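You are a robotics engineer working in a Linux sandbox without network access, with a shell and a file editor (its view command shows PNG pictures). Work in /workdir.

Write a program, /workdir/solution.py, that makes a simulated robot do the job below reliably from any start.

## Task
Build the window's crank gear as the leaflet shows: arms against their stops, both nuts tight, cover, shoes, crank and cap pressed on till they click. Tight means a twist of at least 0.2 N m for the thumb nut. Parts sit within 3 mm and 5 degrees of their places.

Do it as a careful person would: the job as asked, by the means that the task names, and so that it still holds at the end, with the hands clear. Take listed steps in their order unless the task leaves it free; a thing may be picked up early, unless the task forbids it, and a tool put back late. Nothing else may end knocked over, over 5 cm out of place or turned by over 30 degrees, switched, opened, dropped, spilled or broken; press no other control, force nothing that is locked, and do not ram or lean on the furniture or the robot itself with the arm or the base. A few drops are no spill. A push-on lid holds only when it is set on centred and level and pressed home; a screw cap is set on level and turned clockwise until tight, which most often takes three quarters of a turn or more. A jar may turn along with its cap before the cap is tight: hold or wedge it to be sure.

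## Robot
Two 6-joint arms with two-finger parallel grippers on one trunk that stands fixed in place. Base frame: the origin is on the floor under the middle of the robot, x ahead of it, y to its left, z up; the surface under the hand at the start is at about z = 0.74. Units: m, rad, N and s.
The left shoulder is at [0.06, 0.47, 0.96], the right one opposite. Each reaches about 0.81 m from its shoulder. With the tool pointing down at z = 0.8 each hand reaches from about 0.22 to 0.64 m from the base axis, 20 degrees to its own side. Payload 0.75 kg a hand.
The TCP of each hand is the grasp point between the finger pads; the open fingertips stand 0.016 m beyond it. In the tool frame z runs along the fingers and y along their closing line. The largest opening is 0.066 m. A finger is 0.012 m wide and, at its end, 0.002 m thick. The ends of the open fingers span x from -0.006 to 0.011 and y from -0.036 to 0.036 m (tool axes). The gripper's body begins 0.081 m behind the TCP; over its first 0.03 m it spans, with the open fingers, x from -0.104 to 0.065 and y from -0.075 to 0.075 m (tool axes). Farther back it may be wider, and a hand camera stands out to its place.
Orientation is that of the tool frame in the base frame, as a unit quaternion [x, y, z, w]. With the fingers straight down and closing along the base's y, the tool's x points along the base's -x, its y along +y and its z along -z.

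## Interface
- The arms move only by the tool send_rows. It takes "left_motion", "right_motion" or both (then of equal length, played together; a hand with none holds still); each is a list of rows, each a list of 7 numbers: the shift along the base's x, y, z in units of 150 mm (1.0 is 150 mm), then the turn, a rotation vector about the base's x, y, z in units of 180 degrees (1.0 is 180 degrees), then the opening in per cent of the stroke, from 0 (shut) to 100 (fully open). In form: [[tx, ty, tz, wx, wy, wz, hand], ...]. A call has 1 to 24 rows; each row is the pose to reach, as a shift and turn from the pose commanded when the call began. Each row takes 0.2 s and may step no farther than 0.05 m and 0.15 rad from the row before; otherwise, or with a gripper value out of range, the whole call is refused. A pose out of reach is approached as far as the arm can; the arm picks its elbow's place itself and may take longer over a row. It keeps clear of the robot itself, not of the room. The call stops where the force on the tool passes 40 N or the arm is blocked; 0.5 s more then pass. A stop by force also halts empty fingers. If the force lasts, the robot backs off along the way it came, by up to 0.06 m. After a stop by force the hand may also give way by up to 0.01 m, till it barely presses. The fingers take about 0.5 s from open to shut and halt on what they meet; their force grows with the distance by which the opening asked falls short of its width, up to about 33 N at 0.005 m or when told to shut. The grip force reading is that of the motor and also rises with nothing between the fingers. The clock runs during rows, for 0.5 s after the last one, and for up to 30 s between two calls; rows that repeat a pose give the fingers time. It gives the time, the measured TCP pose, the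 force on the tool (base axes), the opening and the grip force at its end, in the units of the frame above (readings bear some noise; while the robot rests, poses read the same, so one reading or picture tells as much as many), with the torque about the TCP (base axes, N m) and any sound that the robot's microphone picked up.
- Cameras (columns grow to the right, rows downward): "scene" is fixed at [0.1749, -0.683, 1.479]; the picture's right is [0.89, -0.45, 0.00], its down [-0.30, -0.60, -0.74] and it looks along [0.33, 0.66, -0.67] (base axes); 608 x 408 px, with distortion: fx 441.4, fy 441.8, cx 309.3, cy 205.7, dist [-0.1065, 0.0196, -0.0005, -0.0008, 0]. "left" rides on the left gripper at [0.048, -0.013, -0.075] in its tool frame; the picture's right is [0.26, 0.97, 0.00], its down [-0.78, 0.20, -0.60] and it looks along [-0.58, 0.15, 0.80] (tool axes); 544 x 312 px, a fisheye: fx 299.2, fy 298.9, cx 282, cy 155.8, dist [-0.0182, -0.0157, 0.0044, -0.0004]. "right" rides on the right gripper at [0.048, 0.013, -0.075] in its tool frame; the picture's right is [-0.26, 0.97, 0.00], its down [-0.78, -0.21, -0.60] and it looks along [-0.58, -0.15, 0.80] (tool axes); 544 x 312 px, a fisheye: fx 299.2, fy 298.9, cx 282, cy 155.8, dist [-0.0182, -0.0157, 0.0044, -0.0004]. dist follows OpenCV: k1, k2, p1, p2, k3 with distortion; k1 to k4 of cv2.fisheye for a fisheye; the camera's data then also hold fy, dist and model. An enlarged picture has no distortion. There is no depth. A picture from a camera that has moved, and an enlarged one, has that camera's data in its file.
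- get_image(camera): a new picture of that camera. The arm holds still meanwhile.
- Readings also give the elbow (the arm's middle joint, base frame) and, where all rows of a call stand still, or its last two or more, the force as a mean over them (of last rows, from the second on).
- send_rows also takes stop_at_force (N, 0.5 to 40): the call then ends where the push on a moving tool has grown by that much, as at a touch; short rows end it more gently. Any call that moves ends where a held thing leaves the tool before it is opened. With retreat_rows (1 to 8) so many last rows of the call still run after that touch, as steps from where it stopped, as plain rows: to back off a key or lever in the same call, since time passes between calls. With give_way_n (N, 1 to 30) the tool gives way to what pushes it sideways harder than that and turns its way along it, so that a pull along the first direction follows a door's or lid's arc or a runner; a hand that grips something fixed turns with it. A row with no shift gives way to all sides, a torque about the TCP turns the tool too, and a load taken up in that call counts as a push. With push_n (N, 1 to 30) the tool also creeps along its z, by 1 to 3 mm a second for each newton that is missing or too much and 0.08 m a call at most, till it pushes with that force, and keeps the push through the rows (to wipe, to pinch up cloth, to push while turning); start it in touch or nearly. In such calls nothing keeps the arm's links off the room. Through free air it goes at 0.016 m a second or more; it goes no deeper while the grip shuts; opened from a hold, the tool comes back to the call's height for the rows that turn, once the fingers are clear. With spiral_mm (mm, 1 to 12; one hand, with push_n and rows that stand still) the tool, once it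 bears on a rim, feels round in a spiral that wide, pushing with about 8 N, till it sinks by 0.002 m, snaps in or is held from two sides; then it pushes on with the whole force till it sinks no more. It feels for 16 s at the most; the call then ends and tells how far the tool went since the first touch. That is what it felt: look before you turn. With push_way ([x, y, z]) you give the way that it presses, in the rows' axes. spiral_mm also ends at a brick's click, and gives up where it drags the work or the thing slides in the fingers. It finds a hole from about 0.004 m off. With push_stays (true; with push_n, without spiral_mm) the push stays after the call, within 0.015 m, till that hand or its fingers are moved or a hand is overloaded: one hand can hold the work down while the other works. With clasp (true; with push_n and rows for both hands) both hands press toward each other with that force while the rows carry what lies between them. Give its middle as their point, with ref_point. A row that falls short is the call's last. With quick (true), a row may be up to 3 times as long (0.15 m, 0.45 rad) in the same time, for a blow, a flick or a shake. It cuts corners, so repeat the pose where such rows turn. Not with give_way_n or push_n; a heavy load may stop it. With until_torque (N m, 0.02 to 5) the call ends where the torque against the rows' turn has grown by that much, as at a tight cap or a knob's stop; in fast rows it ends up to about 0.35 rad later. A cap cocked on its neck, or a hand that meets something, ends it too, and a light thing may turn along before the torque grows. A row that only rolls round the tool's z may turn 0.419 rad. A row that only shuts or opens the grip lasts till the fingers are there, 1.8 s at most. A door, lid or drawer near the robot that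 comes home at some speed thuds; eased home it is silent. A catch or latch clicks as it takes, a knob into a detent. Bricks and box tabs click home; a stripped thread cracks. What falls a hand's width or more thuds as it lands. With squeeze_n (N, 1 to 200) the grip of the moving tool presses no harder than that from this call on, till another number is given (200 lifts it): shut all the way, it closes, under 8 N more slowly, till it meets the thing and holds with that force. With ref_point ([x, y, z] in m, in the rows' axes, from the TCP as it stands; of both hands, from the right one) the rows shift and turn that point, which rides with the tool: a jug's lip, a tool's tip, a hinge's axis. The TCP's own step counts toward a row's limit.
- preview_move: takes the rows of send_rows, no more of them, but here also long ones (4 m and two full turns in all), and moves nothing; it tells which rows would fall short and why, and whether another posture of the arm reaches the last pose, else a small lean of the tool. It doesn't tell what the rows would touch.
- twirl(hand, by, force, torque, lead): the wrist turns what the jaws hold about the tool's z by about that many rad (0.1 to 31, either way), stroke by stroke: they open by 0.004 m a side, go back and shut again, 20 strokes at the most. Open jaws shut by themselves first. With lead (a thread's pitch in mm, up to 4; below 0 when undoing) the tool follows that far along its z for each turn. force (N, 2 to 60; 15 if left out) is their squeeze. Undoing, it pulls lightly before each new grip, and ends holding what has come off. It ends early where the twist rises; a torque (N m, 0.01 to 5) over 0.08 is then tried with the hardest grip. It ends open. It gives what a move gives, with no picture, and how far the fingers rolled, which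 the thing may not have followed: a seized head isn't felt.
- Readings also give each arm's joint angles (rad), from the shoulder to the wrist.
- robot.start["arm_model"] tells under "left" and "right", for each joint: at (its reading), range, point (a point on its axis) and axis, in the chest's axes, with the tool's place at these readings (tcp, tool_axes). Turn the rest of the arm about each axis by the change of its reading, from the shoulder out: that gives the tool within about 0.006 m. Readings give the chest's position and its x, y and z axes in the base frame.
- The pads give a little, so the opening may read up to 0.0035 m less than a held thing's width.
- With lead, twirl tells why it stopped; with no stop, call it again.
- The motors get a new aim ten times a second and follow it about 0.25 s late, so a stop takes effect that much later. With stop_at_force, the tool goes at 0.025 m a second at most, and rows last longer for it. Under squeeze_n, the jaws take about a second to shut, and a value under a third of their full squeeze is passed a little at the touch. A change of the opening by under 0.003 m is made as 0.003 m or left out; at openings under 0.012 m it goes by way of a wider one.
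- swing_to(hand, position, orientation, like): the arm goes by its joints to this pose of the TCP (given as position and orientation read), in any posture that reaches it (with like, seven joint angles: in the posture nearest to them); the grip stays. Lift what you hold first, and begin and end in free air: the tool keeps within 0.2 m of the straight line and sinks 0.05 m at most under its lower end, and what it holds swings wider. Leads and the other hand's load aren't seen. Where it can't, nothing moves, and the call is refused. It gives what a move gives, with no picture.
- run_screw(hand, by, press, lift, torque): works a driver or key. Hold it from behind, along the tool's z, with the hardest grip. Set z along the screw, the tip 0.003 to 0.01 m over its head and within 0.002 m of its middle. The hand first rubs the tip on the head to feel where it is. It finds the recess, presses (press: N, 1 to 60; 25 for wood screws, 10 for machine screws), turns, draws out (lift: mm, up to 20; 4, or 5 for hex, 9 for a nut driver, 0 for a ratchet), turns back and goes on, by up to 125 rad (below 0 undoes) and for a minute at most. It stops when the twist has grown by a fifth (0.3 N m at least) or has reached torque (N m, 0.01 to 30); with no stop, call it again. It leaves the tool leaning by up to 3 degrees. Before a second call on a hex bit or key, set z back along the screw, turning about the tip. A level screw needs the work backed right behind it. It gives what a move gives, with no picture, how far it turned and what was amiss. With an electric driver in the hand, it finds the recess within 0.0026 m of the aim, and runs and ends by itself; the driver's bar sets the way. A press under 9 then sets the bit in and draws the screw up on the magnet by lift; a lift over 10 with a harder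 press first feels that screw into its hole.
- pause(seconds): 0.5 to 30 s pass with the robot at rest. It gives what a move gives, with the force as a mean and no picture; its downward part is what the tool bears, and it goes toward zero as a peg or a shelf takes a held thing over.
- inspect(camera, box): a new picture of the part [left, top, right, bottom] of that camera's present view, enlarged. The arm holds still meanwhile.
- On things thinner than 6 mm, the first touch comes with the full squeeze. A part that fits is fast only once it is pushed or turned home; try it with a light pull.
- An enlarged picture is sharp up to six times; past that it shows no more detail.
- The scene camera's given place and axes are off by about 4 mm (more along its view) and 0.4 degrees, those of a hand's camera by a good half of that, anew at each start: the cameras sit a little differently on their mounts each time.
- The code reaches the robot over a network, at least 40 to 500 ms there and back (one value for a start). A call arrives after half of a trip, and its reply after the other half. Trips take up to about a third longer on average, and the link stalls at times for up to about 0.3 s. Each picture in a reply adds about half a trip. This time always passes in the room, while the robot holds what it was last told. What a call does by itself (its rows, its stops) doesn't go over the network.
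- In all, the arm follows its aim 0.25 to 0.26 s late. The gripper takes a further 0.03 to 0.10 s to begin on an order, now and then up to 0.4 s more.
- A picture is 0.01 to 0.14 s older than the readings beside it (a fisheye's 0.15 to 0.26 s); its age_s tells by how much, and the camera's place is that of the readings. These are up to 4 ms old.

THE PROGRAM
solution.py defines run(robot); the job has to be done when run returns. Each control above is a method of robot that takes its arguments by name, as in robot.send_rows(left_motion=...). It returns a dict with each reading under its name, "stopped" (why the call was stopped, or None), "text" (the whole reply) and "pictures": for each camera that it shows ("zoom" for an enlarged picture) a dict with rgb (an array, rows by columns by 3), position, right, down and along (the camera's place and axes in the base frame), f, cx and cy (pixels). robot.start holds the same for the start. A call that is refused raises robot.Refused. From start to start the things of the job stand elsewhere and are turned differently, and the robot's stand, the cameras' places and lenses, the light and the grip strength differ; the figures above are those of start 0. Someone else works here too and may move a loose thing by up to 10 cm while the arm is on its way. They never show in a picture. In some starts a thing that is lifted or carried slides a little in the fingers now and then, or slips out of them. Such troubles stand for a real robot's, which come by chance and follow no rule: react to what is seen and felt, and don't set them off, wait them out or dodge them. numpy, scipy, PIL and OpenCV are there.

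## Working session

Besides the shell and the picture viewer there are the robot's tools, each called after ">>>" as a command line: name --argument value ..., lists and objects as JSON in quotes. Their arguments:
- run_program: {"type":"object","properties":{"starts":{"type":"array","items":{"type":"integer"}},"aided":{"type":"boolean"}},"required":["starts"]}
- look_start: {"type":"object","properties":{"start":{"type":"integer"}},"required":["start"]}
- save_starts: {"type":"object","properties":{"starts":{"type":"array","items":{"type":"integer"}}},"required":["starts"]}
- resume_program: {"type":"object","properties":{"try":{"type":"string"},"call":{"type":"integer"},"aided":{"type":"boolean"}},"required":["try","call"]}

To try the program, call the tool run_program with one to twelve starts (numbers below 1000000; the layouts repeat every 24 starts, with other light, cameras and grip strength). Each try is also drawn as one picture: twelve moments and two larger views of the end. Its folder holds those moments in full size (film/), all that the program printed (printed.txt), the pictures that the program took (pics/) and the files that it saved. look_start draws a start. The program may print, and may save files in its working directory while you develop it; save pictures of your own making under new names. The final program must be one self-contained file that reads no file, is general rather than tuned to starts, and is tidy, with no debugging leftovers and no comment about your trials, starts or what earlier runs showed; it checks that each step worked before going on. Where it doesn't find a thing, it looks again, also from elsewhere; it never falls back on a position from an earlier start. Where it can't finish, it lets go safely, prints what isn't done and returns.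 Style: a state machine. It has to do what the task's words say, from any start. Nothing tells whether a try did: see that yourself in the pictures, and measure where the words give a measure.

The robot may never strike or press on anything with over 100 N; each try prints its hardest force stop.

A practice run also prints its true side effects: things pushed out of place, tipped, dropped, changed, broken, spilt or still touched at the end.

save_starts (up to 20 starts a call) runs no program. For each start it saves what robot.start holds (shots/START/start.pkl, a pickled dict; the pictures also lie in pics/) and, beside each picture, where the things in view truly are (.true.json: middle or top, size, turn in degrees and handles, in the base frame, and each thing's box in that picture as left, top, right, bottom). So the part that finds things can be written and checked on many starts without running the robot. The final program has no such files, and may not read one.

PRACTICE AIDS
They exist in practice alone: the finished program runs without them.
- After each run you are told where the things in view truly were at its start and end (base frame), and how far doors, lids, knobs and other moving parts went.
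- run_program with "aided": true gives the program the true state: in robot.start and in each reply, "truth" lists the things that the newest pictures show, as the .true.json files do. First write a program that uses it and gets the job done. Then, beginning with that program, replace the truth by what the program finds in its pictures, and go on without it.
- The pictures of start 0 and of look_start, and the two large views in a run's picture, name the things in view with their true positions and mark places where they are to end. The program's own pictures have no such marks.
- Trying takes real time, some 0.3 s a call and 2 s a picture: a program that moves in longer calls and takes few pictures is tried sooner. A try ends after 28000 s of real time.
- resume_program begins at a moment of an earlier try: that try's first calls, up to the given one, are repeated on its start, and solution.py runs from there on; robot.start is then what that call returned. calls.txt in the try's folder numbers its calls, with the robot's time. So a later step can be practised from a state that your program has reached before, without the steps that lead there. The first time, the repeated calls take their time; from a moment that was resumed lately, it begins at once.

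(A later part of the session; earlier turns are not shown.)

```bash
cd /workdir && wc -l src/*.py dev/*.py && cat src/a_head.py src/b_solids.py
```

```text
   84 src/a_head.py
  196 src/b_solids.py
  110 src/c_shapes.py
  103 src/d_camera.py
   91 src/e_fit.py
  249 src/f_arm.py
  137 src/g_survey.py
  198 src/h_plan.py
  103 src/i_cell.py
   33 dev/base0.py
   29 dev/base1.py
   33 dev/cam0.py
   15 dev/close.py
   45 dev/dims.py
   32 dev/errfit.py
   48 dev/fingerfit.py
   54 dev/fit2.py
   67 dev/fitdims.py
   36 dev/handcal.py
   33 dev/kin0.py
   24 dev/lib.py
    4 dev/mk.py
   32 dev/mock.py
   14 dev/mont.py
   17 dev/rec.py
   25 dev/t_cal.py
   19 dev/t_route.py
   19 dev/t_survey.py
   17 dev/t_sv2.py
 1867 total
"""Builds the window crank gear of the leaflet with two arms."""
import functools
import itertools

import cv2
import numpy as np
from scipy.spatial import ConvexHull
from scipy.spatial.transform import Rotation

MM = 1e-3
TABLE = 0.74
MAT = TABLE + 0.7 * MM                  # things sink out of sight below this
UP = np.array([0.0, 0.0, 1.0])


# ---------------------------------------------------------------- frames

def rot_x(a):
    c, s = np.cos(a), np.sin(a)
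    return np.array([[1, 0, 0], [0, c, -s], [0, s, c]])


def rot_y(a):
    c, s = np.cos(a), np.sin(a)
    return np.array([[c, 0, s], [0, 1, 0], [-s, 0, c]])


def rot_z(a):
    c, s = np.cos(a), np.sin(a)
    return np.array([[c, -s, 0], [s, c, 0], [0, 0, 1]])


def rot(vector):
    return cv2.Rodrigues(np.asarray(vector, float))[0]


def rotvec(matrix):
    return Rotation.from_matrix(matrix).as_rotvec()


def frame(place=(0, 0, 0), axes=None):
    T = np.eye(4)
    T[:3, 3] = place
    if axes is not None:
        T[:3, :3] = axes
    return T


def inverse(T):
    return frame(-T[:3, :3].T @ T[:3, 3], T[:3, :3].T)


def carry(T, points):
    return np.asarray(points, float) @ T[:3, :3].T + T[:3, 3]


def nudged(T, twist):
    """T shifted by twist[:3] and turned about its own origin by twist[3:], in its parent's axes."""
    return frame(T[:3, 3] + twist[:3], rot(twist[3:]) @ T[:3, :3])


def gap(A, B):
    """The twist that takes B to A."""
    return np.r_[A[:3, 3] - B[:3, 3], rotvec(A[:3, :3] @ B[:3, :3].T)]


def raised(T, height):
    return frame(T[:3, 3] + UP * height, T[:3, :3])


def yaw_of(T):
    return np.arctan2(T[1, 0], T[0, 0])


def wrap(angle, period=2 * np.pi):
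    return (angle + period / 2) % period - period / 2


def norm(v):
    return np.linalg.norm(v, axis=-1)


def unit(v):
    return v / (norm(v)[..., None] + 1e-12)


# ---------------------------------------------------------------- solids

SPACING = 1.37 * MM


def spread(length, least=1):
    count = max(least, int(length / SPACING + 0.5))
    return (np.arange(count) + 0.5) / count


def circle_edge(x, y, z, radius):
    a = 2 * np.pi * spread(2 * np.pi * radius, 16)
    c, s, zero = np.cos(a), np.sin(a), 0 * a
    return np.c_[x + radius * c, y + radius * s, z + zero], np.c_[-s, c, zero]


def line_edge(a, b):
    a, b = np.asarray(a, float), np.asarray(b, float)
    t = spread(norm(b - a))[:, None]
    return a + t * (b - a), unit(b - a) + 0 * t


def corner_angles(outline):
    d = unit(np.roll(outline, -1, 0) - outline)
    return np.arccos(np.clip((d * np.roll(d, 1, 0)).sum(1), -1, 1))


class Profile:
    """Signed distance to a flat outline with round holes, kept as a grid."""

    def __init__(self, outline, holes=()):
        self.outline, self.holes, self.grid = outline, holes, None

    def draw(self):
        self.low = self.outline.min(0) - 6 * MM
        span = self.outline.max(0) + 6 * MM - self.low
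        self.cell = max(0.1 * MM, np.sqrt(span.prod() / 3e5))
        mask = np.zeros((span / self.cell).astype(int)[::-1] + 1, np.uint8)
        cv2.fillPoly(mask, [np.round((self.outline - self.low) / self.cell * 16).astype(np.int32)], 1, shift=4)
        for x, y, r in self.holes:
            centre = np.round((np.array([x, y]) - self.low) / self.cell * 16).astype(int)
            cv2.circle(mask, tuple(map(int, centre)), int(r / self.cell * 16), 0, -1, shift=4)
        outside, inside = (cv2.distanceTransform(m, cv2.DIST_L2, 5) for m in (1 - mask, mask))
        self.grid = (outside - np.maximum(inside - 1, 0)) * self.cell

    def distance(self, u, v):
        if self.grid is None:
            self.draw()
        i, j = (v - self.low[1]) / self.cell, (u - self.low[0]) / self.cell
        ci, cj = np.clip(i, 0, self.grid.shape[0] - 1), np.clip(j, 0, self.grid.shape[1] - 1)
        return self.grid[(ci + 0.5).astype(int), (cj + 0.5).astype(int)] + np.hypot(i - ci, j - cj) * self.cell


class Prism:
    """An outline (mm) with round holes, drawn out along z."""

    def __init__(self, outline, z0, z1, holes=()):
        self.outline = np.array(outline, float) * MM
        self.z0, self.z1, self.holes = z0 * MM, z1 * MM, np.array(holes, float).reshape(-1, 3) * MM
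        self.low, self.high = np.r_[self.outline.min(0), self.z0], np.r_[self.outline.max(0), self.z1]
        self.profile = Profile(self.outline, self.holes)
        edges = []
        for a, b, bend in zip(self.outline, np.roll(self.outline, -1, 0), corner_angles(self.outline)):
            edges += [line_edge([*a, z], [*b, z]) for z in (self.z0, self.z1)]
            if bend > 1.2 and z1 - z0 > 3:
                edges.append(line_edge([*a, self.z0], [*a, self.z1]))
        edges += [circle_edge(x, y, z, r) for x, y, r in self.holes for z in (self.z0, self.z1)]
        self.creases = [np.vstack(e) for e in zip(*edges)]

    def distance(self, X):
        a = self.profile.distance(X[..., 0], X[..., 1])
        b = np.maximum(self.z0 - X[..., 2], X[..., 2] - self.z1)
        return np.minimum(np.maximum(a, b), 0) + np.hypot(np.maximum(a, 0), np.maximum(b, 0))

    def edges(self, eye):
        return self.creases


class Lathe:
    """A section of (radius, z) corners (mm), turned about an upright axis."""

    def __init__(self, section, x=0, y=0):
        self.section, self.centre = np.array(section, float) * MM, np.array([x, y, 0]) * MM
        r, z = self.section.T
        self.low = self.centre + [-r.max(), -r.max(), z.min()]
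        self.high = self.centre + [r.max(), r.max(), z.max()]
        self.profile = Profile(np.c_[np.where(r > 0, r, -r.max()), z])
        edges = [circle_edge(*self.centre[:2], b, a)
                 for a, b, bend in zip(r, z, corner_angles(self.section)) if a > 0 and bend > 0.6]
        self.creases = [np.vstack(e) for e in zip(*edges)]

    def distance(self, X):
        return self.profile.distance(np.hypot(X[..., 0] - self.centre[0], X[..., 1] - self.centre[1]), X[..., 2])

    def edges(self, eye):
        """Creases, and the lines along which the walls turn away from the eye."""
        edges, eye = [self.creases], eye - self.centre
        away, bearing = np.hypot(*eye[:2]), np.arctan2(eye[1], eye[0])
        for (r0, z0), (r1, z1) in zip(self.section[:-1], self.section[1:]):
            if z1 - z0 > 0.9 * MM:
                cosine = (r0 + (r1 - r0) / (z1 - z0) * (eye[2] - z0)) / (away + 1e-9)
                for side in (1, -1) if abs(cosine) < 0.95 else ():
                    a = bearing + side * np.arccos(cosine)
                    out = np.array([np.cos(a), np.sin(a), 0])
                    edges.append(line_edge(self.centre + r0 * out + z0 * UP, self.centre + r1 * out + z1 * UP))
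        return [np.vstack(e) for e in zip(*edges)]


class Hull:
    """A convex body that hides things but is not itself looked for."""

    def __init__(self, corners):
        corners = np.array(corners, float)
        self.planes, self.low, self.high = ConvexHull(corners).equations, corners.min(0), corners.max(0)

    def distance(self, X):
        return (X @ self.planes[:, :3].T + self.planes[:, 3]).max(-1)


class Wire:
    """Straight edges (mm) that hide nothing."""

    def __init__(self, lines):
        lines = np.array(lines, float) * MM
        self.low, self.high = lines.min((0, 1)), lines.max((0, 1))
        self.creases = [np.vstack(e) for e in zip(*(line_edge(a, b) for a, b in lines))]

    def distance(self, X):
        return np.ones(X.shape[:-1])

    def edges(self, eye):
        return self.creases


class Shape:
    def __init__(self, *solids):
        self.solids = solids
        self.low, self.high = np.min([s.low for s in solids], 0), np.max([s.high for s in solids], 0)
        self.middle = (self.low + self.high) / 2
        self.radius = norm(self.high - self.middle)

    def distance(self, X):
        return np.min([s.distance(X) for s in self.solids], 0)

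    def cloud(self):
        """Points that fill the shape."""
        ticks = [a + (b - a) * spread((b - a) * 0.8, 2) for a, b in zip(self.low, self.high)]
        grid = np.stack(np.meshgrid(*ticks), -1).reshape(-1, 3)
        return grid[self.distance(grid) < 0]

    def edges(self, eye):
        return [np.vstack(e) for e in zip(*(s.edges(eye) for s in self.solids))]

    def hides(self, X, eye):
        """Which of the points X this shape hides from the eye, all in its own frame."""
        way = eye - X
        way[np.abs(way) < 1e-9] = 1e-9
        hidden = np.zeros(len(X), bool)
        for solid in self.solids:
            a, b = (solid.low - X) / way, (solid.high - X) / way
            near, far = np.maximum(np.minimum(a, b).max(1), 0), np.minimum(np.maximum(a, b).min(1), 1)
            hit = np.flatnonzero((far >= near) & ~hidden)
            if len(hit):
                t = near[hit, None] + (far - near)[hit, None] * np.linspace(0, 1, 20) ** 1.5
                hidden[hit] = solid.distance(X[hit, None] + t[..., None] * way[hit, None]).min(1) < -0.12 * MM
        return hidden


def box(x0, x1, y0, y1):
    return [(x0, y0), (x1, y0), (x1, y1), (x0, y1)]


def rod(radius, z0, z1, chamfer=0):
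    top = [(radius, z1 - chamfer), (radius - chamfer, z1)] if chamfer else [(radius, z1)]
    return [(0, z0), (radius, z0), *top, (0, z1)]


def tube(inner, outer, z0, z1):
    return [(inner, z0), (outer, z0), (outer, z1), (inner, z1)]


def tooth(angle, flank):
    """The outline of a gear tooth whose flank is given as (radius, half width) corners."""
    corners = [(r, -w, 0) for r, w in flank] + [(r, w, 0) for r, w in flank[::-1]]
    return [tuple(c[:2]) for c in np.array(corners) @ rot_z(np.radians(angle)).T]


def arc(radius, first, last, count):
    return [(radius * np.cos(a), radius * np.sin(a)) for a in np.radians(np.linspace(first, last, count))]


def thinned(points, most):
    return points[np.linspace(0, len(points) - 1, min(most, len(points))).astype(int)]
```

```bash
cd /workdir && cat src/c_shapes.py src/d_camera.py
```

```text
# ---------------------------------------------------------------- the kit (mm, each thing's foot at z = 0)

PIVOT, POST, BORE, STOP = (24.4, 14), (66, -24), (-20.85, -22.8), (122, 2.2)
PLATE_TOP = 22


def jig_shape():
    solids = [Prism(box(-150, 150, -49.1, 50.7), 0, 12),
              Prism(box(-81.8, 81.8, -42, 43.8), 12, PLATE_TOP, [(*BORE, 8.7)])]
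    for s in (1, -1):
        solids += [Lathe(rod(3.95, PLATE_TOP, 45.5, 0.8), s * PIVOT[0], PIVOT[1]),
                   Lathe(rod(7.95, PLATE_TOP, 41.2), s * POST[0], POST[1]),
                   Lathe(rod(3.9, 41.2, 58, 0.8), s * POST[0], POST[1]),
                   Prism(box(*sorted([s * 118.1, s * 147.9]), -5.9, 35.7), 12, 23.5),
                   Lathe(rod(2.9, 23.5, 32.9, 0.6), s * STOP[0], STOP[1]),
                   Lathe(rod(4.05, 12, 12.8), s * 125.1, -29.5)]
    return Shape(*solids)


def arm_shape():
    teeth = [tooth(185.65 + 22.5 * k, [(20.14, 2.1), (24, 1.85), (26.45, 0.66)]) for k in range(-5, 5)]
    edge = [(17, 10.1), (114.4, 7), (117.9, 5.5), (119.4, 2)]
    return Shape(Prism(sum(teeth, []) + arc(20.25, 290, 420, 14), 0, 8, [(0, 0, 8.1)]),
                 Prism(edge + [(x, -y) for x, y in edge[::-1]], 0, 4),
                 Prism(box(19.5, 84.5, -3.8, 3.8), 4, 9.5), Lathe(rod(2.85, 4, 13, 0.6), 110, 0))


def spindle_shape():
    teeth = [tooth(45 * k, [(8.3, 1.55), (12, 1.9), (14.5, 0.7)]) for k in range(8)]
    return Shape(Lathe([(0, 0), (3, 0), (4, 1), (4, 11.3), (0, 11.3)]), Prism(sum(teeth, []), 11.3, 19),
                 Lathe(rod(4.95, 19, 72, 1)))


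def plate_shape():
    holes = [(s * x, y, 4.65) for x, y in (PIVOT, POST) for s in (1, -1)] + [(*BORE, 8.35)]
    return Shape(Prism(box(-84.2, 84.2, -41.2, 23.1), 0, 4, holes), Prism(box(2.5, 39.5, -21.9, -15.5), 4, 17))


def crank_shape():
    return Shape(Lathe(rod(12.1, 0, 14.2)), Lathe(rod(4, 14.2, 21, 0.7)),
                 Prism([(9, -7), (66.7, -5.1), (66.7, 5.1), (9, 7)], 0.4, 7.6),
                 Lathe([(0, 7.6), (3.85, 7.6), (4.15, 11.3), (8.5, 23.6), (7.8, 26.8), (5.7, 29.5), (0, 30.5)], 60.3, 0))


def on_side(way):
    """The crank lying on its hub's rim and its knob."""
    return frame([0, 0, 11.6 * MM], rot_y(np.radians(5.3)) @ rot_x(way * np.radians(85.5)))


def flanged(inner, foot, step, body, height):
    return Shape(Lathe([(inner, 0), (foot, 0), (foot, step), (body, step), (body, height), (inner, height)]))


class Kind:
    """A sort of part. It looks the same again after a turn by its period (0: after any turn)."""

    def __init__(self, name, shape, colour, count=1, period=0.0, rests=()):
        self.name, self.shape, self.colour, self.count, self.period = name, shape, np.array(colour), count, period
        self.rests = [frame(), *rests]


WHOLE = 2 * np.pi
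JIG = Kind("jig", jig_shape(), (150, 130, 110), period=WHOLE)
BEARING = Kind("bearing", Shape(Lathe([(4.4, 0), (8, 0), (8, 12), (5.6, 12), (4.4, 10.8)])), (85, 50, 24))
BUSHING = Kind("bushing", flanged(4.45, 11.1, 1.5, 7.55, 17.5), (135, 132, 118), 2)
LEVER = Kind("toothed arm", arm_shape(), (135, 135, 135), 2, WHOLE)
RING = Kind("spacer ring", Shape(Lathe(tube(8.25, 12.95, 0, 8))), (45, 45, 45), 2)
SPINDLE = Kind("spindle", spindle_shape(), (62, 64, 58), period=WHOLE / 8)
PLATE = Kind("top plate", plate_shape(), (145, 146, 146), period=WHOLE)
NUT = Kind("thumb nut", flanged(4.3, 8, 4.3, 12.45, 14), (140, 108, 32), 2)
COLLAR = Kind("collar", flanged(5.4, 7.7, 5, 12, 14), (135, 54, 45))
SHOE = Kind("shoe", Shape(Lathe(rod(9, 0, 13, 1))), (59, 97, 143), 2)
COVER = Kind("cover", Shape(Prism(box(-84, 84, -40.9, 18.1), 0, 24, [(*BORE, 6.3)])), (180, 184, 180), period=WHOLE)
CRANK = Kind("crank", crank_shape(), (140, 143, 140), period=WHOLE, rests=[on_side(1), on_side(-1)])
CAP = Kind("cap", Shape(Lathe([(0, 0), (11.1, 0), (11.1, 10.2), (7, 12.2), (0, 13)])), (88, 90, 98))
KINDS = [COVER, PLATE, LEVER, CRANK, SPINDLE, NUT, COLLAR, RING, CAP, BUSHING, SHOE, BEARING]


def finger_shape(opening):
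    """Both fingers and their carriage in the tool's frame."""
    corners = np.array([(-1.6, 0, 16.5), (6.2, 0, 16.5), (-1.6, 2.5, 16.5), (6.2, 2.5, 16.5), (-28, 0, -56), (33, 0, -56),
                        (-25, 22, -42), (30, 22, -42), (-30, 22, -76), (33, 22, -76)]) * MM
    return Shape(*(Hull((corners + [0, opening / 2, 0]) * [1, s, 1]) for s in (1, -1)))


def finger_edges(opening):
    """The edges of the fingers' inner faces that the hand's camera sees against the table."""
    y = 496.5 * opening - 0.1
    return Shape(Wire([[(x0, s * (y + y0), z0), (x1, s * (y + y1), z1)] for s in (1, -1) for x0, y0, z0, x1, y1, z1
                       in [(-1.63, 0.15, 14.5, -15.93, 4.18, -25), (-0.1, 0, 16, 4.5, 0, 16)]]))


@functools.cache
def hand_points(opening):
    """Points on the fingers and on the body of the hand, in the tool's frame."""
    points = []
    for z in (16.5, 14, 11, 7, 2, -4, -11, -19, -28, -38, -48, -58):
        half, thick = 3.5 + 0.37 * (16.5 - z), np.interp(z, [-42, 2.5, 16.5], [22, 3.4, 2.3])
        for x, y, side in itertools.product(np.linspace(-half, half, 3 + int(half / 4)), (0, thick), (1, -1)):
            points.append((2.3 + x, side * (opening / 2 / MM + y), z))
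    for low, high in [((-22, -78, -100), (22, 78, -76)), ((37, -24, -102), (65, 24, -75)), ((-132, -26, -150), (-68, 26, -92))]:
        grid = np.stack(np.meshgrid(*(np.linspace(a, b, 2 + int((b - a) / 11)) for a, b in zip(low, high))), -1)
        points += [p for p in grid.reshape(-1, 3) if p[2] == high[2] or p[0] in (low[0], high[0])]
    return np.array(points) * MM


HAND_CORNERS = hand_points(0.066)[ConvexHull(hand_points(0.066)).vertices]
FINGER_POINTS = int((hand_points(0)[:, 2] > -0.06).sum())


# ---------------------------------------------------------------- pictures

class View:
    """One picture with its lens; pose is the camera's frame (right, down, along) in the base frame."""

    def __init__(self, picture):
        self.rgb = np.ascontiguousarray(picture["rgb"])
        u, _, v = np.linalg.svd(np.array([picture[k] for k in ("right", "down", "along")], float).T)
        self.pose = frame(picture["position"], u @ v)
        self.focal = np.array([picture["f"], picture.get("fy", picture["f"])])
        self.centre = np.array([picture["cx"], picture["cy"]])
        self.model, self.dist = picture.get("model"), picture.get("dist")
        self.size = np.array(self.rgb.shape[1::-1])
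        self.tones = cv2.GaussianBlur(self.rgb.astype(np.float32), (0, 0), 0.6)
        self.gain = 8 / np.sqrt(cv2.GaussianBlur(self.tones.mean(2), (0, 0), 4) + 12)
        self.blockers = []

    def pixels(self, X):
        """Pixels of points given in the camera's frame."""
        k = self.dist
        if self.model == "fisheye":
            r = np.hypot(X[..., 0], X[..., 1]) + 1e-12
            t = np.minimum(np.arctan2(r, X[..., 2]), 1.5)
            s = t * t
            flat = X[..., :2] * (t * (1 + s * (k[0] + s * (k[1] + s * (k[2] + s * k[3])))) / r)[..., None]
        else:
            flat = X[..., :2] / np.maximum(X[..., 2:], 1e-4)
            if self.model is not None:
                x, y = flat[..., 0], flat[..., 1]
                s = np.minimum(x * x + y * y, 1.5)
                gain = 1 + s * (k[0] + s * (k[1] + s * k[4]))
                flat = np.stack([x * gain + 2 * k[2] * x * y + k[3] * (s + 2 * x * x),
                                 y * gain + 2 * k[3] * x * y + k[2] * (s + 2 * y * y)], -1)
        return flat * self.focal + self.centre

    def project(self, X):
        return self.pixels(carry(inverse(self.pose), X))

    def scale_at(self, point):
        """Pixels per metre at a point."""
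        return self.focal[0] / norm(point - self.pose[:3, 3])

    def shows(self, pixels, border=3):
        return ((pixels > border) & (pixels < self.size - 1 - border)).all(-1)

    def hidden(self, X, bodies):
        """Which base-frame points lie behind one of the (shape, pose) bodies or the hand's own fingers."""
        hidden, eye = np.zeros(len(X), bool), self.pose[:3, 3]
        way = unit(X - eye)
        for shape, pose in [*bodies, *((s, self.pose @ T) for s, T in self.blockers)]:
            middle = carry(pose, shape.middle) - eye
            near = np.flatnonzero((norm(np.cross(way, middle)) < shape.radius) & ~hidden)
            if len(near):
                back = inverse(pose)
                hidden[near] = shape.hides(carry(back, X[near]), carry(back, eye))
        return hidden

    def outline(self, shape, pose, others=(), most=500):
        """The shape's visible edge points and their tangents, in its own frame."""
        P, T = shape.edges(carry(inverse(pose), self.pose[:3, 3]))
        X = carry(pose, P)
        X[:, 2] = np.maximum(X[:, 2], MAT) if pose[2, 3] > TABLE - 0.004 else X[:, 2]
        P = carry(inverse(pose), X)
        keep = np.flatnonzero(self.shows(self.project(X)))
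        keep = keep[~self.hidden(X[keep], [(shape, pose), *others])]
        if len(keep) > most:
            keep = keep[np.linspace(0, len(keep) - 1, most).astype(int)]
        return P[keep], T[keep]

    def trace(self, seen, P, T):
        """Pixels and picture normals of edge points; seen is the shape's frame in the camera's."""
        pixels = self.pixels(carry(seen, P))
        along = unit(self.pixels(carry(seen, P + 1e-4 * T)) - pixels)
        return pixels, np.stack([along[..., 1], -along[..., 0]], -1)

    def steps(self, pixels, normals, reach):
        """Colour steps along each normal: their offsets (px) and strengths, the four strongest."""
        s = np.arange(-reach - 1.5, reach + 1.6, 0.5)
        along = np.c_[-normals[:, 1], normals[:, 0]]
        strip = sum(sample(self.tones, (pixels + k * along)[:, None] + s[:, None] * normals[:, None])
                    for k in (-1, 0, 1)) / 3
        slope = norm(strip[:, 2:] - strip[:, :-2]) * sample(self.gain, pixels[:, None]) / np.sqrt(3)
        a, b, c = slope[:, :-2], slope[:, 1:-1], slope[:, 2:]
        strength = np.where((b > a) & (b >= c), b, 0)
        offset = s[2:-2] + 0.25 * (a - c) / np.minimum(a - 2 * b + c, -1e-6)
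        best = np.argsort(-strength * np.exp(-0.5 * (s[2:-2] / reach) ** 2), 1)[:, :4]
        return np.take_along_axis(offset, best, 1), np.take_along_axis(strength, best, 1)


def sample(image, pixels):
    pixels = np.asarray(pixels, np.float32)
    return cv2.remap(image, pixels[..., 0], pixels[..., 1], cv2.INTER_LINEAR, borderMode=cv2.BORDER_REPLICATE)


def match_steps(offsets, strengths, moved, width):
    """For edge points that have moved along their normals: what is left to go, and a weight."""
    rest = offsets - moved[:, None]
    faith = strengths ** 2 / (strengths ** 2 + 3.5 ** 2)
    fit = faith * np.exp(-0.5 * np.minimum(rest / width, 9) ** 2)
    best = np.argmax(fit * (strengths + 1e-3) ** 0.5, 1)[:, None]
    return np.take_along_axis(rest, best, 1)[:, 0], np.take_along_axis(fit, best, 1)[:, 0]
```

```bash
cd /workdir && cat src/e_fit.py src/f_arm.py
```

```text
class Fit:
    """Where a shape was seen: pose, twist from the guess, its covariance, and the share of edges found."""

    def __init__(self, pose, twist, doubt, score, count):
        self.pose, self.twist, self.doubt, self.score, self.count = pose, twist, doubt, score, count


def spreads(*sigmas):
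    return np.diag(np.square(sigmas))


def refine(views, shape, guess, doubt, others=(), pivot=None, widths=(4, 2.5, 1.6, 1.1, 1), twist=None):
    """Moves the shape, by a twist about the pivot with this covariance, until its edges lie on the pictures'."""
    pivot = frame(carry(guess, shape.middle) if pivot is None else pivot)
    firmness, twist = np.linalg.inv(doubt), np.zeros(6) if twist is None else twist
    for width in widths:
        moved = nudged(pivot, twist)
        pose, found = moved @ inverse(pivot) @ guess, []
        for view in views:
            P, T = view.outline(shape, pose, others)
            if len(P) > 8:
                X = carry(pose, P)
                pixels, normals = view.trace(inverse(view.pose) @ pose, P, T)
                G = (((view.project(X + 1e-5 * np.eye(3)[:, None]) - pixels) * normals).sum(-1) / 1e-5).T
                found.append((np.c_[G, np.cross(X - moved[:3, 3], G)], *view.steps(pixels, normals, 2.5 * width)))
        if not found:
            return Fit(guess, np.zeros(6), doubt, 0, 0)
        A, offsets, strengths = (np.vstack(f) for f in zip(*found))
        step, trust = np.zeros(6), min(1, 80 * len(found) / len(A)) / (0.6 * width) ** 2
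        for _ in range(4):
            rest, weight = match_steps(offsets, strengths, A @ step, width)
            H = A.T @ (A * weight[:, None]) * trust + firmness
            step += np.linalg.solve(H, A.T @ (rest * weight) * trust - firmness @ (twist + step))
        twist = twist + step
    return Fit(nudged(pivot, twist) @ inverse(pivot) @ guess, twist, np.linalg.inv(H), weight.mean(), len(A))


def grain_of(image, blur):
    """Which way the edges of a picture run: doubled angles as vectors, at most 1 long."""
    soft = cv2.GaussianBlur(image, (0, 0), blur)
    gx, gy = cv2.Sobel(soft, -1, 1, 0) / 8, cv2.Sobel(soft, -1, 0, 1) / 8
    a, b, c = (gx * gx).mean(2), (gx * gy).mean(2), (gy * gy).mean(2)
    faint = (cv2.GaussianBlur(soft.mean(2), (0, 0), 4) + 12) * 0.08 / blur ** 1.5
    return np.dstack([a - c, 2 * b]) / (a + c + faint)[..., None]


def doubled(normals):
    return np.stack([normals[..., 0] ** 2 - normals[..., 1] ** 2, 2 * normals[..., 0] * normals[..., 1]], -1)


def hunt(view, shape, guess, doubt, others, pivot):
    """The twists about the pivot, out to three times the doubt, at which the shape's edges lie best on the picture's."""
    P, T = view.outline(shape, guess, others, 120)
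    if len(P) < 12:
        return []
    X, root = carry(guess, P) - pivot, np.linalg.cholesky(doubt)
    pixels, normals = view.trace(inverse(view.pose) @ guess, P, T)
    moves = np.array([(view.project(pivot + X + 1e-3 * (t[:3] + np.cross(t[3:], X))) - pixels).ravel() for t in root.T])
    ways, sizes, _ = np.linalg.svd(moves * 1e3 / np.sqrt(len(P)), full_matrices=False)
    cell = 2.5
    while np.prod(2 * (3 * sizes / cell).astype(int) + 1) > 25000:
        cell *= 1.1
    ticks = [np.arange(-int(3 * s / cell), int(3 * s / cell) + 1) * cell / s for s in np.maximum(sizes, 1e-6)]
    grid = np.stack(np.meshgrid(*ticks), -1).reshape(-1, 6)
    grid = grid[norm(grid) < 3.3]
    twists = grid @ (root @ ways).T
    pixels = view.project(pivot + twists[:, None, :3] + X @ Rotation.from_rotvec(-twists[:, 3:]).as_matrix())
    grain = sample(grain_of(view.tones, 0.5 * cell), pixels)
    score = ((grain * doubled(normals)).sum(-1) * view.shows(pixels)).mean(1) - 0.003 * norm(grid) ** 2
    best = []
    while len(best) < 4 and score.max() > 0:
        best.append(np.argmax(score))
        score[norm((grid - grid[best[-1]]) * sizes) < 2.1 * cell] = 0
    return [(twists[i], cell) for i in best]


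def locate(views, shape, guess, doubt, others=(), pivot=None):
    """The best fit of the shape to the views within the doubt about its guessed pose."""
    pivot = carry(guess, shape.middle) if pivot is None else pivot
    fits = [refine(views, shape, guess, doubt, others, pivot, [*(w for w in (9, 6, 4, 2.5) if w < 1.5 * cell), 1.6, 1.1, 1], twist)
            for twist, cell in hunt(views[-1], shape, guess, doubt, others, pivot) or [(None, 3)]]
    return max(fits, key=lambda f: f.score - 0.002 * f.twist @ np.linalg.solve(doubt, f.twist))


def peaks(score, size):
    """Flat indices of the local maxima, best first."""
    score = score.astype(np.float32)
    tops = np.flatnonzero(score >= cv2.dilate(score, np.ones((size, size))))
    return tops[np.argsort(-score.ravel()[tops])]


# ---------------------------------------------------------------- the arms

UPPER_ARM, FOREARM, HAND = np.array([0.05955, 0, 0.3]), 0.3, 0.2
LOWEST = np.array([-1.5, -1.2, 0.38, -1.9, 0.3, -2.9])
HIGHEST = np.array([1.5, 1.2, 2.55, 1.9, 2.12, 2.9])
DOWN = np.diag([-1.0, 1, -1])
STROKE, FINGERTIP = 0.066, 0.016
SAG = np.array([0, -27, -10, 0, -6, 0]) * 1e-3          # rad by which a joint rests off its aim at full reach
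SLACK = np.array([5, 13.5, 7.5, 3, 3, 3]) * 1e-3        # rad by which a moving joint trails its aim
STIFFNESS = np.array([43, 265, 227, 10, 37, 10])        # N m per rad
CRUISE = TABLE + 0.115


def chain(q):
    """The tool's frame as seen from the shoulder, with the joints' axes and a point on each."""
    upper = rot_z(q[0]) @ rot_y(q[1])
    fore = upper @ rot_y(q[2])
    rolled = fore @ rot_z(q[3])
    tool = rolled @ rot_y(q[4]) @ rot_z(q[5])
    elbow = upper @ UPPER_ARM
    wrist = elbow + FOREARM * fore[:, 2]
    axes = np.array([UP, upper[:, 1], upper[:, 1], fore[:, 2], rolled[:, 1], tool[:, 2]])
    return frame(wrist + HAND * tool[:, 2], tool), axes, np.array([0 * UP, 0 * UP, elbow, wrist, wrist, wrist])


def jacobian(q, point=None):
    tool, axes, points = chain(q)
    return np.r_[np.cross(axes, (tool[:3, 3] if point is None else point) - points).T, axes.T]


def unchain(T):
    """The joint angles for tool frames seen from the shoulder; the arm is stretched where they are too far."""
    x, y, z = np.moveaxis(T[..., :3, 3] - HAND * T[..., :3, 2], -1, 0)
    upper, crook = norm(UPPER_ARM), np.arctan2(UPPER_ARM[0], UPPER_ARM[2])
    bend = np.arccos(np.clip((x * x + y * y + z * z - upper ** 2 - FOREARM ** 2) / (2 * upper * FOREARM), -1, 1))
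    waist = np.arctan2(y, x)
    pitch = np.arctan2(np.hypot(x, y), z) - np.arctan2(FOREARM * np.sin(bend), upper + FOREARM * np.cos(bend)) + bend
    M = Rotation.from_euler("ZY", np.stack([waist, pitch], -1).reshape(-1, 2)).as_matrix()
    M = np.swapaxes(M, 1, 2).reshape(T[..., :3, :3].shape) @ T[..., :3, :3]
    return np.stack([waist, pitch - bend - crook, bend + crook, np.arctan2(M[..., 1, 2], M[..., 0, 2]),
                     np.arccos(np.clip(M[..., 2, 2], -1, 1)), np.arctan2(M[..., 2, 1], -M[..., 2, 0])], -1)


def weight_on(q):
    """The arm's own weight on each joint, as a share of that at full reach."""
    tool, axes, points = chain(q)
    arms = [(1.0, 0.6 * points[2], 2), (0.75, (points[2] + points[3]) / 2, 3), (0.85, points[3] + 0.07 * tool[:3, 2], 5)]
    torque = sum(mass * (np.cross(place - points, -UP) * axes).sum(1) * (np.arange(6) < n) for mass, place, n in arms)
    return torque / [1, 1.04, 0.4, 0.06, 0.06, 1]


def usable(q):
    return ((q >= LOWEST) & (q <= HIGHEST)).all(-1)


def attitude(heading, lean):
    """Tool axes that close level and across the heading, with the fingers leaning along it."""
    return rot_z(heading) @ rot_y(-lean) @ DOWN


class Setback(Exception):
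    """A step did not go as planned."""


class Arm:
    """One arm with its readings, its aim, and what the pictures have shown of its errors."""

    # joint offsets, bending under the arm's weight, the shoulder's place and the camera's place on the hand
    ERRORS = np.r_[0.015, 0.018, 0.018, 0.05, 0.04, 0.05, 0.008, 0.008, 0.008,
                   [0.006] * 3, [0.007] * 3, [0.003] * 3, [0.004] * 3]
    DRIFT = np.r_[[0.0006] * 3, [0.0016] * 3, [0] * 3, [0.0003] * 3, [0] * 9]

    def __init__(self, robot, side):
        self.robot, self.side, self.outward = robot, side, 1 if side == "left" else -1
        self.signs = np.array([-1, 1, 1, -1, 1, -1]) if side == "left" else np.ones(6)
        start = robot.start
        self.shoulder = frame(np.round(np.add(start["chest position"], start["arm_model"][side]["point"][1]), 3))
        self.errors, self.doubt = np.zeros(len(self.ERRORS)), spreads(*self.ERRORS)
        self.aim, self.plan, self.lead, self.bias = None, None, np.zeros(6), np.zeros(6)
        self.opening, self.load = STROKE, np.empty((0, 3))
        self.read(start)
        self.mount = inverse(self.shoulder @ chain(self.q)[0]) @ View(start["pictures"][side]).pose

    def read(self, reply):
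        """Takes the joint angles from a reply, made finer by the tool's place."""
        def own(name):
            return np.array(reply[f"{self.side}_{name}"], float)

        q = np.delete(own("joint angles"), 2) * self.signs
        rest = own("position") - (self.shoulder @ chain(q)[0])[:3, 3]
        J = jacobian(q)[:3]
        self.q = q + J.T @ np.linalg.solve(J @ J.T + 0.01 * np.eye(3), rest)
        self.width, self.force, self.torque = own("gripper_width"), own("contact_force"), own("wrist_torque")
        self.reply = reply

    def bends(self, q, errors):
        bends = errors[:6].copy()
        bends[[1, 2, 4]] += errors[6:9] * weight_on(q)[[1, 2, 4]]
        return bends

    def tool(self, q=None, errors=None):
        """Where the tool truly is at these joint readings."""
        q, errors = self.q if q is None else q, self.errors if errors is None else errors
        return nudged(self.shoulder, errors[9:15]) @ chain(q + self.bends(q, errors))[0]

    def eye(self, errors=None):
        """The hand camera's frame in the tool's."""
        return nudged(self.mount, (self.errors if errors is None else errors)[15:])

    def joints(self, tool):
        """The joint readings at which the tool truly has this pose (or these poses)."""
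        q = unchain(inverse(nudged(self.shoulder, self.errors[9:15])) @ tool)
        return q - (self.bends(q - self.errors[:6], self.errors) if q.ndim == 1 else self.errors[:6])

    def sight(self, view, shape, pose=None, others=()):
        """Learns the arm's errors from where a known shape shows: at a pose in the room, or else on the hand."""
        def seen(errors):
            anchor = self.tool(view.q) if pose is None else self.tool(view.q, errors)
            return gap(view.pose @ inverse(anchor @ self.eye(errors)) @ frame(pivot), frame(pivot))

        view.pose = self.tool(view.q) @ self.eye()
        pivot = view.pose[:3, 3]
        J = np.array([seen(self.errors + 1e-6 * e) for e in np.eye(len(self.errors))]).T / 1e-6
        doubt = self.doubt if pose is None else self.doubt + spreads(*self.DRIFT)
        prior = J @ doubt @ J.T + (spreads(*[4e-4] * 6) if pose is None else spreads(*[1e-5] * 6))
        fit = locate([view], shape, self.tool(view.q) if pose is None else pose, prior, others, pivot)
        if fit.score > 0.55 and fit.count > 25:
            gain = doubt @ J.T @ np.linalg.inv(prior)
            self.errors = self.errors + gain @ fit.twist
            self.doubt = doubt + gain @ (fit.doubt - prior) @ gain.T
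            view.pose = self.tool(view.q) @ self.eye()
            return fit
        return None

    def picture(self, box=None):
        if box is None:
            view = View(self.robot.get_image(camera=self.side)["pictures"][self.side])
        else:
            view = View(self.robot.inspect(camera=self.side, box=box)["pictures"]["zoom"])
        self.q = view.q = unchain(inverse(self.shoulder) @ view.pose @ inverse(self.mount))
        view.pose = self.tool() @ self.eye()
        view.blockers = [(finger_shape(self.width), inverse(self.eye()))]
        return view

    def wake(self):
        """Gives the arm an aim that is known."""
        aim = self.q + SAG * weight_on(self.q)
        tool = self.shoulder @ chain(aim)[0]
        self.aim, self.plan, self.lead, self.bias = aim, self.q, np.zeros(6), np.zeros(6)
        self.read(self.robot.swing_to(hand=self.side, position=tool[:3, 3].tolist(),
                                      orientation=Rotation.from_matrix(tool[:3, :3]).as_quat().tolist(),
                                      like=np.insert(aim * self.signs, 2, 0).tolist()))

    def send(self, aims, opening=None, **options):
        """Plays joint aims as rows. False where a stop ended them early."""
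        self.opening = self.opening if opening is None else float(np.clip(opening, 0, STROKE))
        for first in range(0, len(aims), 24):
            before, batch = chain(self.aim)[0], aims[first:first + 24]
            rows = [[*(gap(chain(aim)[0], before) / np.repeat([0.15, np.pi], 3)).tolist(), 100 * self.opening / STROKE]
                    for aim in batch]
            self.read(self.robot.send_rows(**{f"{self.side}_motion": rows}, **options))
            if self.reply["stopped"]:
                self.aim, self.plan, self.lead = self.q, self.q, np.zeros(6)
                return False
            self.aim = np.array(batch[-1])
        return True

    def follow(self, path, opening=None, stride=0.044, push=None):
        """Goes through joint readings; each joint's aim leads by its sag, by its friction and by a wrench to exert."""
        aims = [self.aim]
        for q in path:
            self.lead, self.plan = np.clip(self.lead + 10 * (q - self.plan), -SLACK, SLACK), q
            aims.append(q + SAG * weight_on(q) + self.lead + self.bias)
        if push is not None:
            aims.append(aims[-1] + jacobian(self.plan, push[1]).T @ push[0] / STIFFNESS)
        done = self.send(paced(aims, stride), opening)
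        if np.abs(self.q - self.plan).max() > 0.15:
            self.wake()
            raise Setback(f"the {self.side} arm did not follow its way")
        return done

    def grip(self, opening):
        return self.send([self.aim] * 2, opening)

    def line(self, start, goal):
        """Joint readings along the straight way between two poses of the tool, as far as it can be gone."""
        twist = gap(goal, start)
        count = 1 + int(max(norm(twist[:3]) / 0.003, norm(twist[3:]) / 0.03))
        path = (self.joints(nudged(start, twist * k / count)) for k in range(1, count + 1))
        return list(itertools.takewhile(usable, path))

    def glide(self, goal, **options):
        return self.follow(self.line(self.tool(self.plan), goal), **options)

    def lowest(self, q):
        """The height of the lowest point of the hand and its load."""
        return carry(self.tool(q), np.vstack([HAND_CORNERS, self.load]))[:, 2].min()

    def travel(self, goal, opening=None):
        """Goes straight up, over everything on the table and straight down to these joint readings."""
        def way_up(q):
            return [q, *self.line(self.tool(q), raised(self.tool(q), max(0, CRUISE - self.lowest(q))))]

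        def lifted(q):
            while self.lowest(q) < CRUISE - 0.002:
                q = q - [0, 0.008, 0, 0, 0, 0]
            return q

        up, down = way_up(self.plan), way_up(goal)[::-1]
        across = np.linspace(up[-1], down[0], 2 + int(np.abs(up[-1] - down[0]).max() / 0.06))
        return self.follow([*up, *map(lifted, across), *down], opening)

    def park(self):
        return self.travel(np.array([1.4 * self.outward, -0.3, 1.95, 0, 1.3, 0]))

    def funnel(self, goal):
        """The way down to a pose, by height, on which every joint keeps turning one way and so lands evenly."""
        end = self.joints(goal)
        rates = (self.joints(raised(goal, 0.005)) - end) / 0.005
        rates += np.array([0, 0.5, -1, 0, 0.5, 0]) * max(0, rates[2] + 1.5)
        rates = np.where(rates < 0, -1, 1) * np.maximum(np.abs(rates), [0.3, 0, 0, 0.7, 0.7, 0.7])
        return lambda height: end + rates * height

    def land(self, goal, stops=(0.012, 0.006, 0.003, 0), stride=0.002):
        """Comes down the funnel from its top, making up at each stop for what the joints fall short."""
        way = self.funnel(goal)
        for count, height in enumerate(stops):
            if not self.follow(np.linspace(self.plan, way(height), 6)[1:], stride=stride):
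                return False
            if height > 0:
                self.bias += np.clip(self.plan - self.q, -0.012, 0.012) / (1 + 0.6 * count)
        return True


def paced(aims, stride):
    """Rows along the joint aims that start and end gently and are at most a stride long."""
    corners = np.array(aims)
    dense = np.vstack([np.linspace(a, b, 2 + int(np.abs(b - a).max() / 0.1))[:-1] for a, b in zip(corners, corners[1:])]
                      + [corners[-1]])
    tools = [chain(q)[0] for q in dense]
    steps = np.array([gap(b, a) for a, b in zip(tools, tools[1:])])
    cost = np.max([norm(steps[:, :3]) / stride, norm(steps[:, 3:]) / min(0.13, 12 * stride),
                   np.abs(np.diff(dense, axis=0)).max(1) / 0.2], 0)
    along = np.r_[0, np.cumsum(cost + 1e-9)]
    speeds = np.r_[0.5, np.ones(int(np.ceil(max(0, along[-1] - 1.3)))), 0.6, 0.2]
    marks = np.r_[np.cumsum(speeds) / speeds.sum(), 1] * along[-1]
    return np.stack([np.interp(marks, along, dense[:, j]) for j in range(6)], 1)
```

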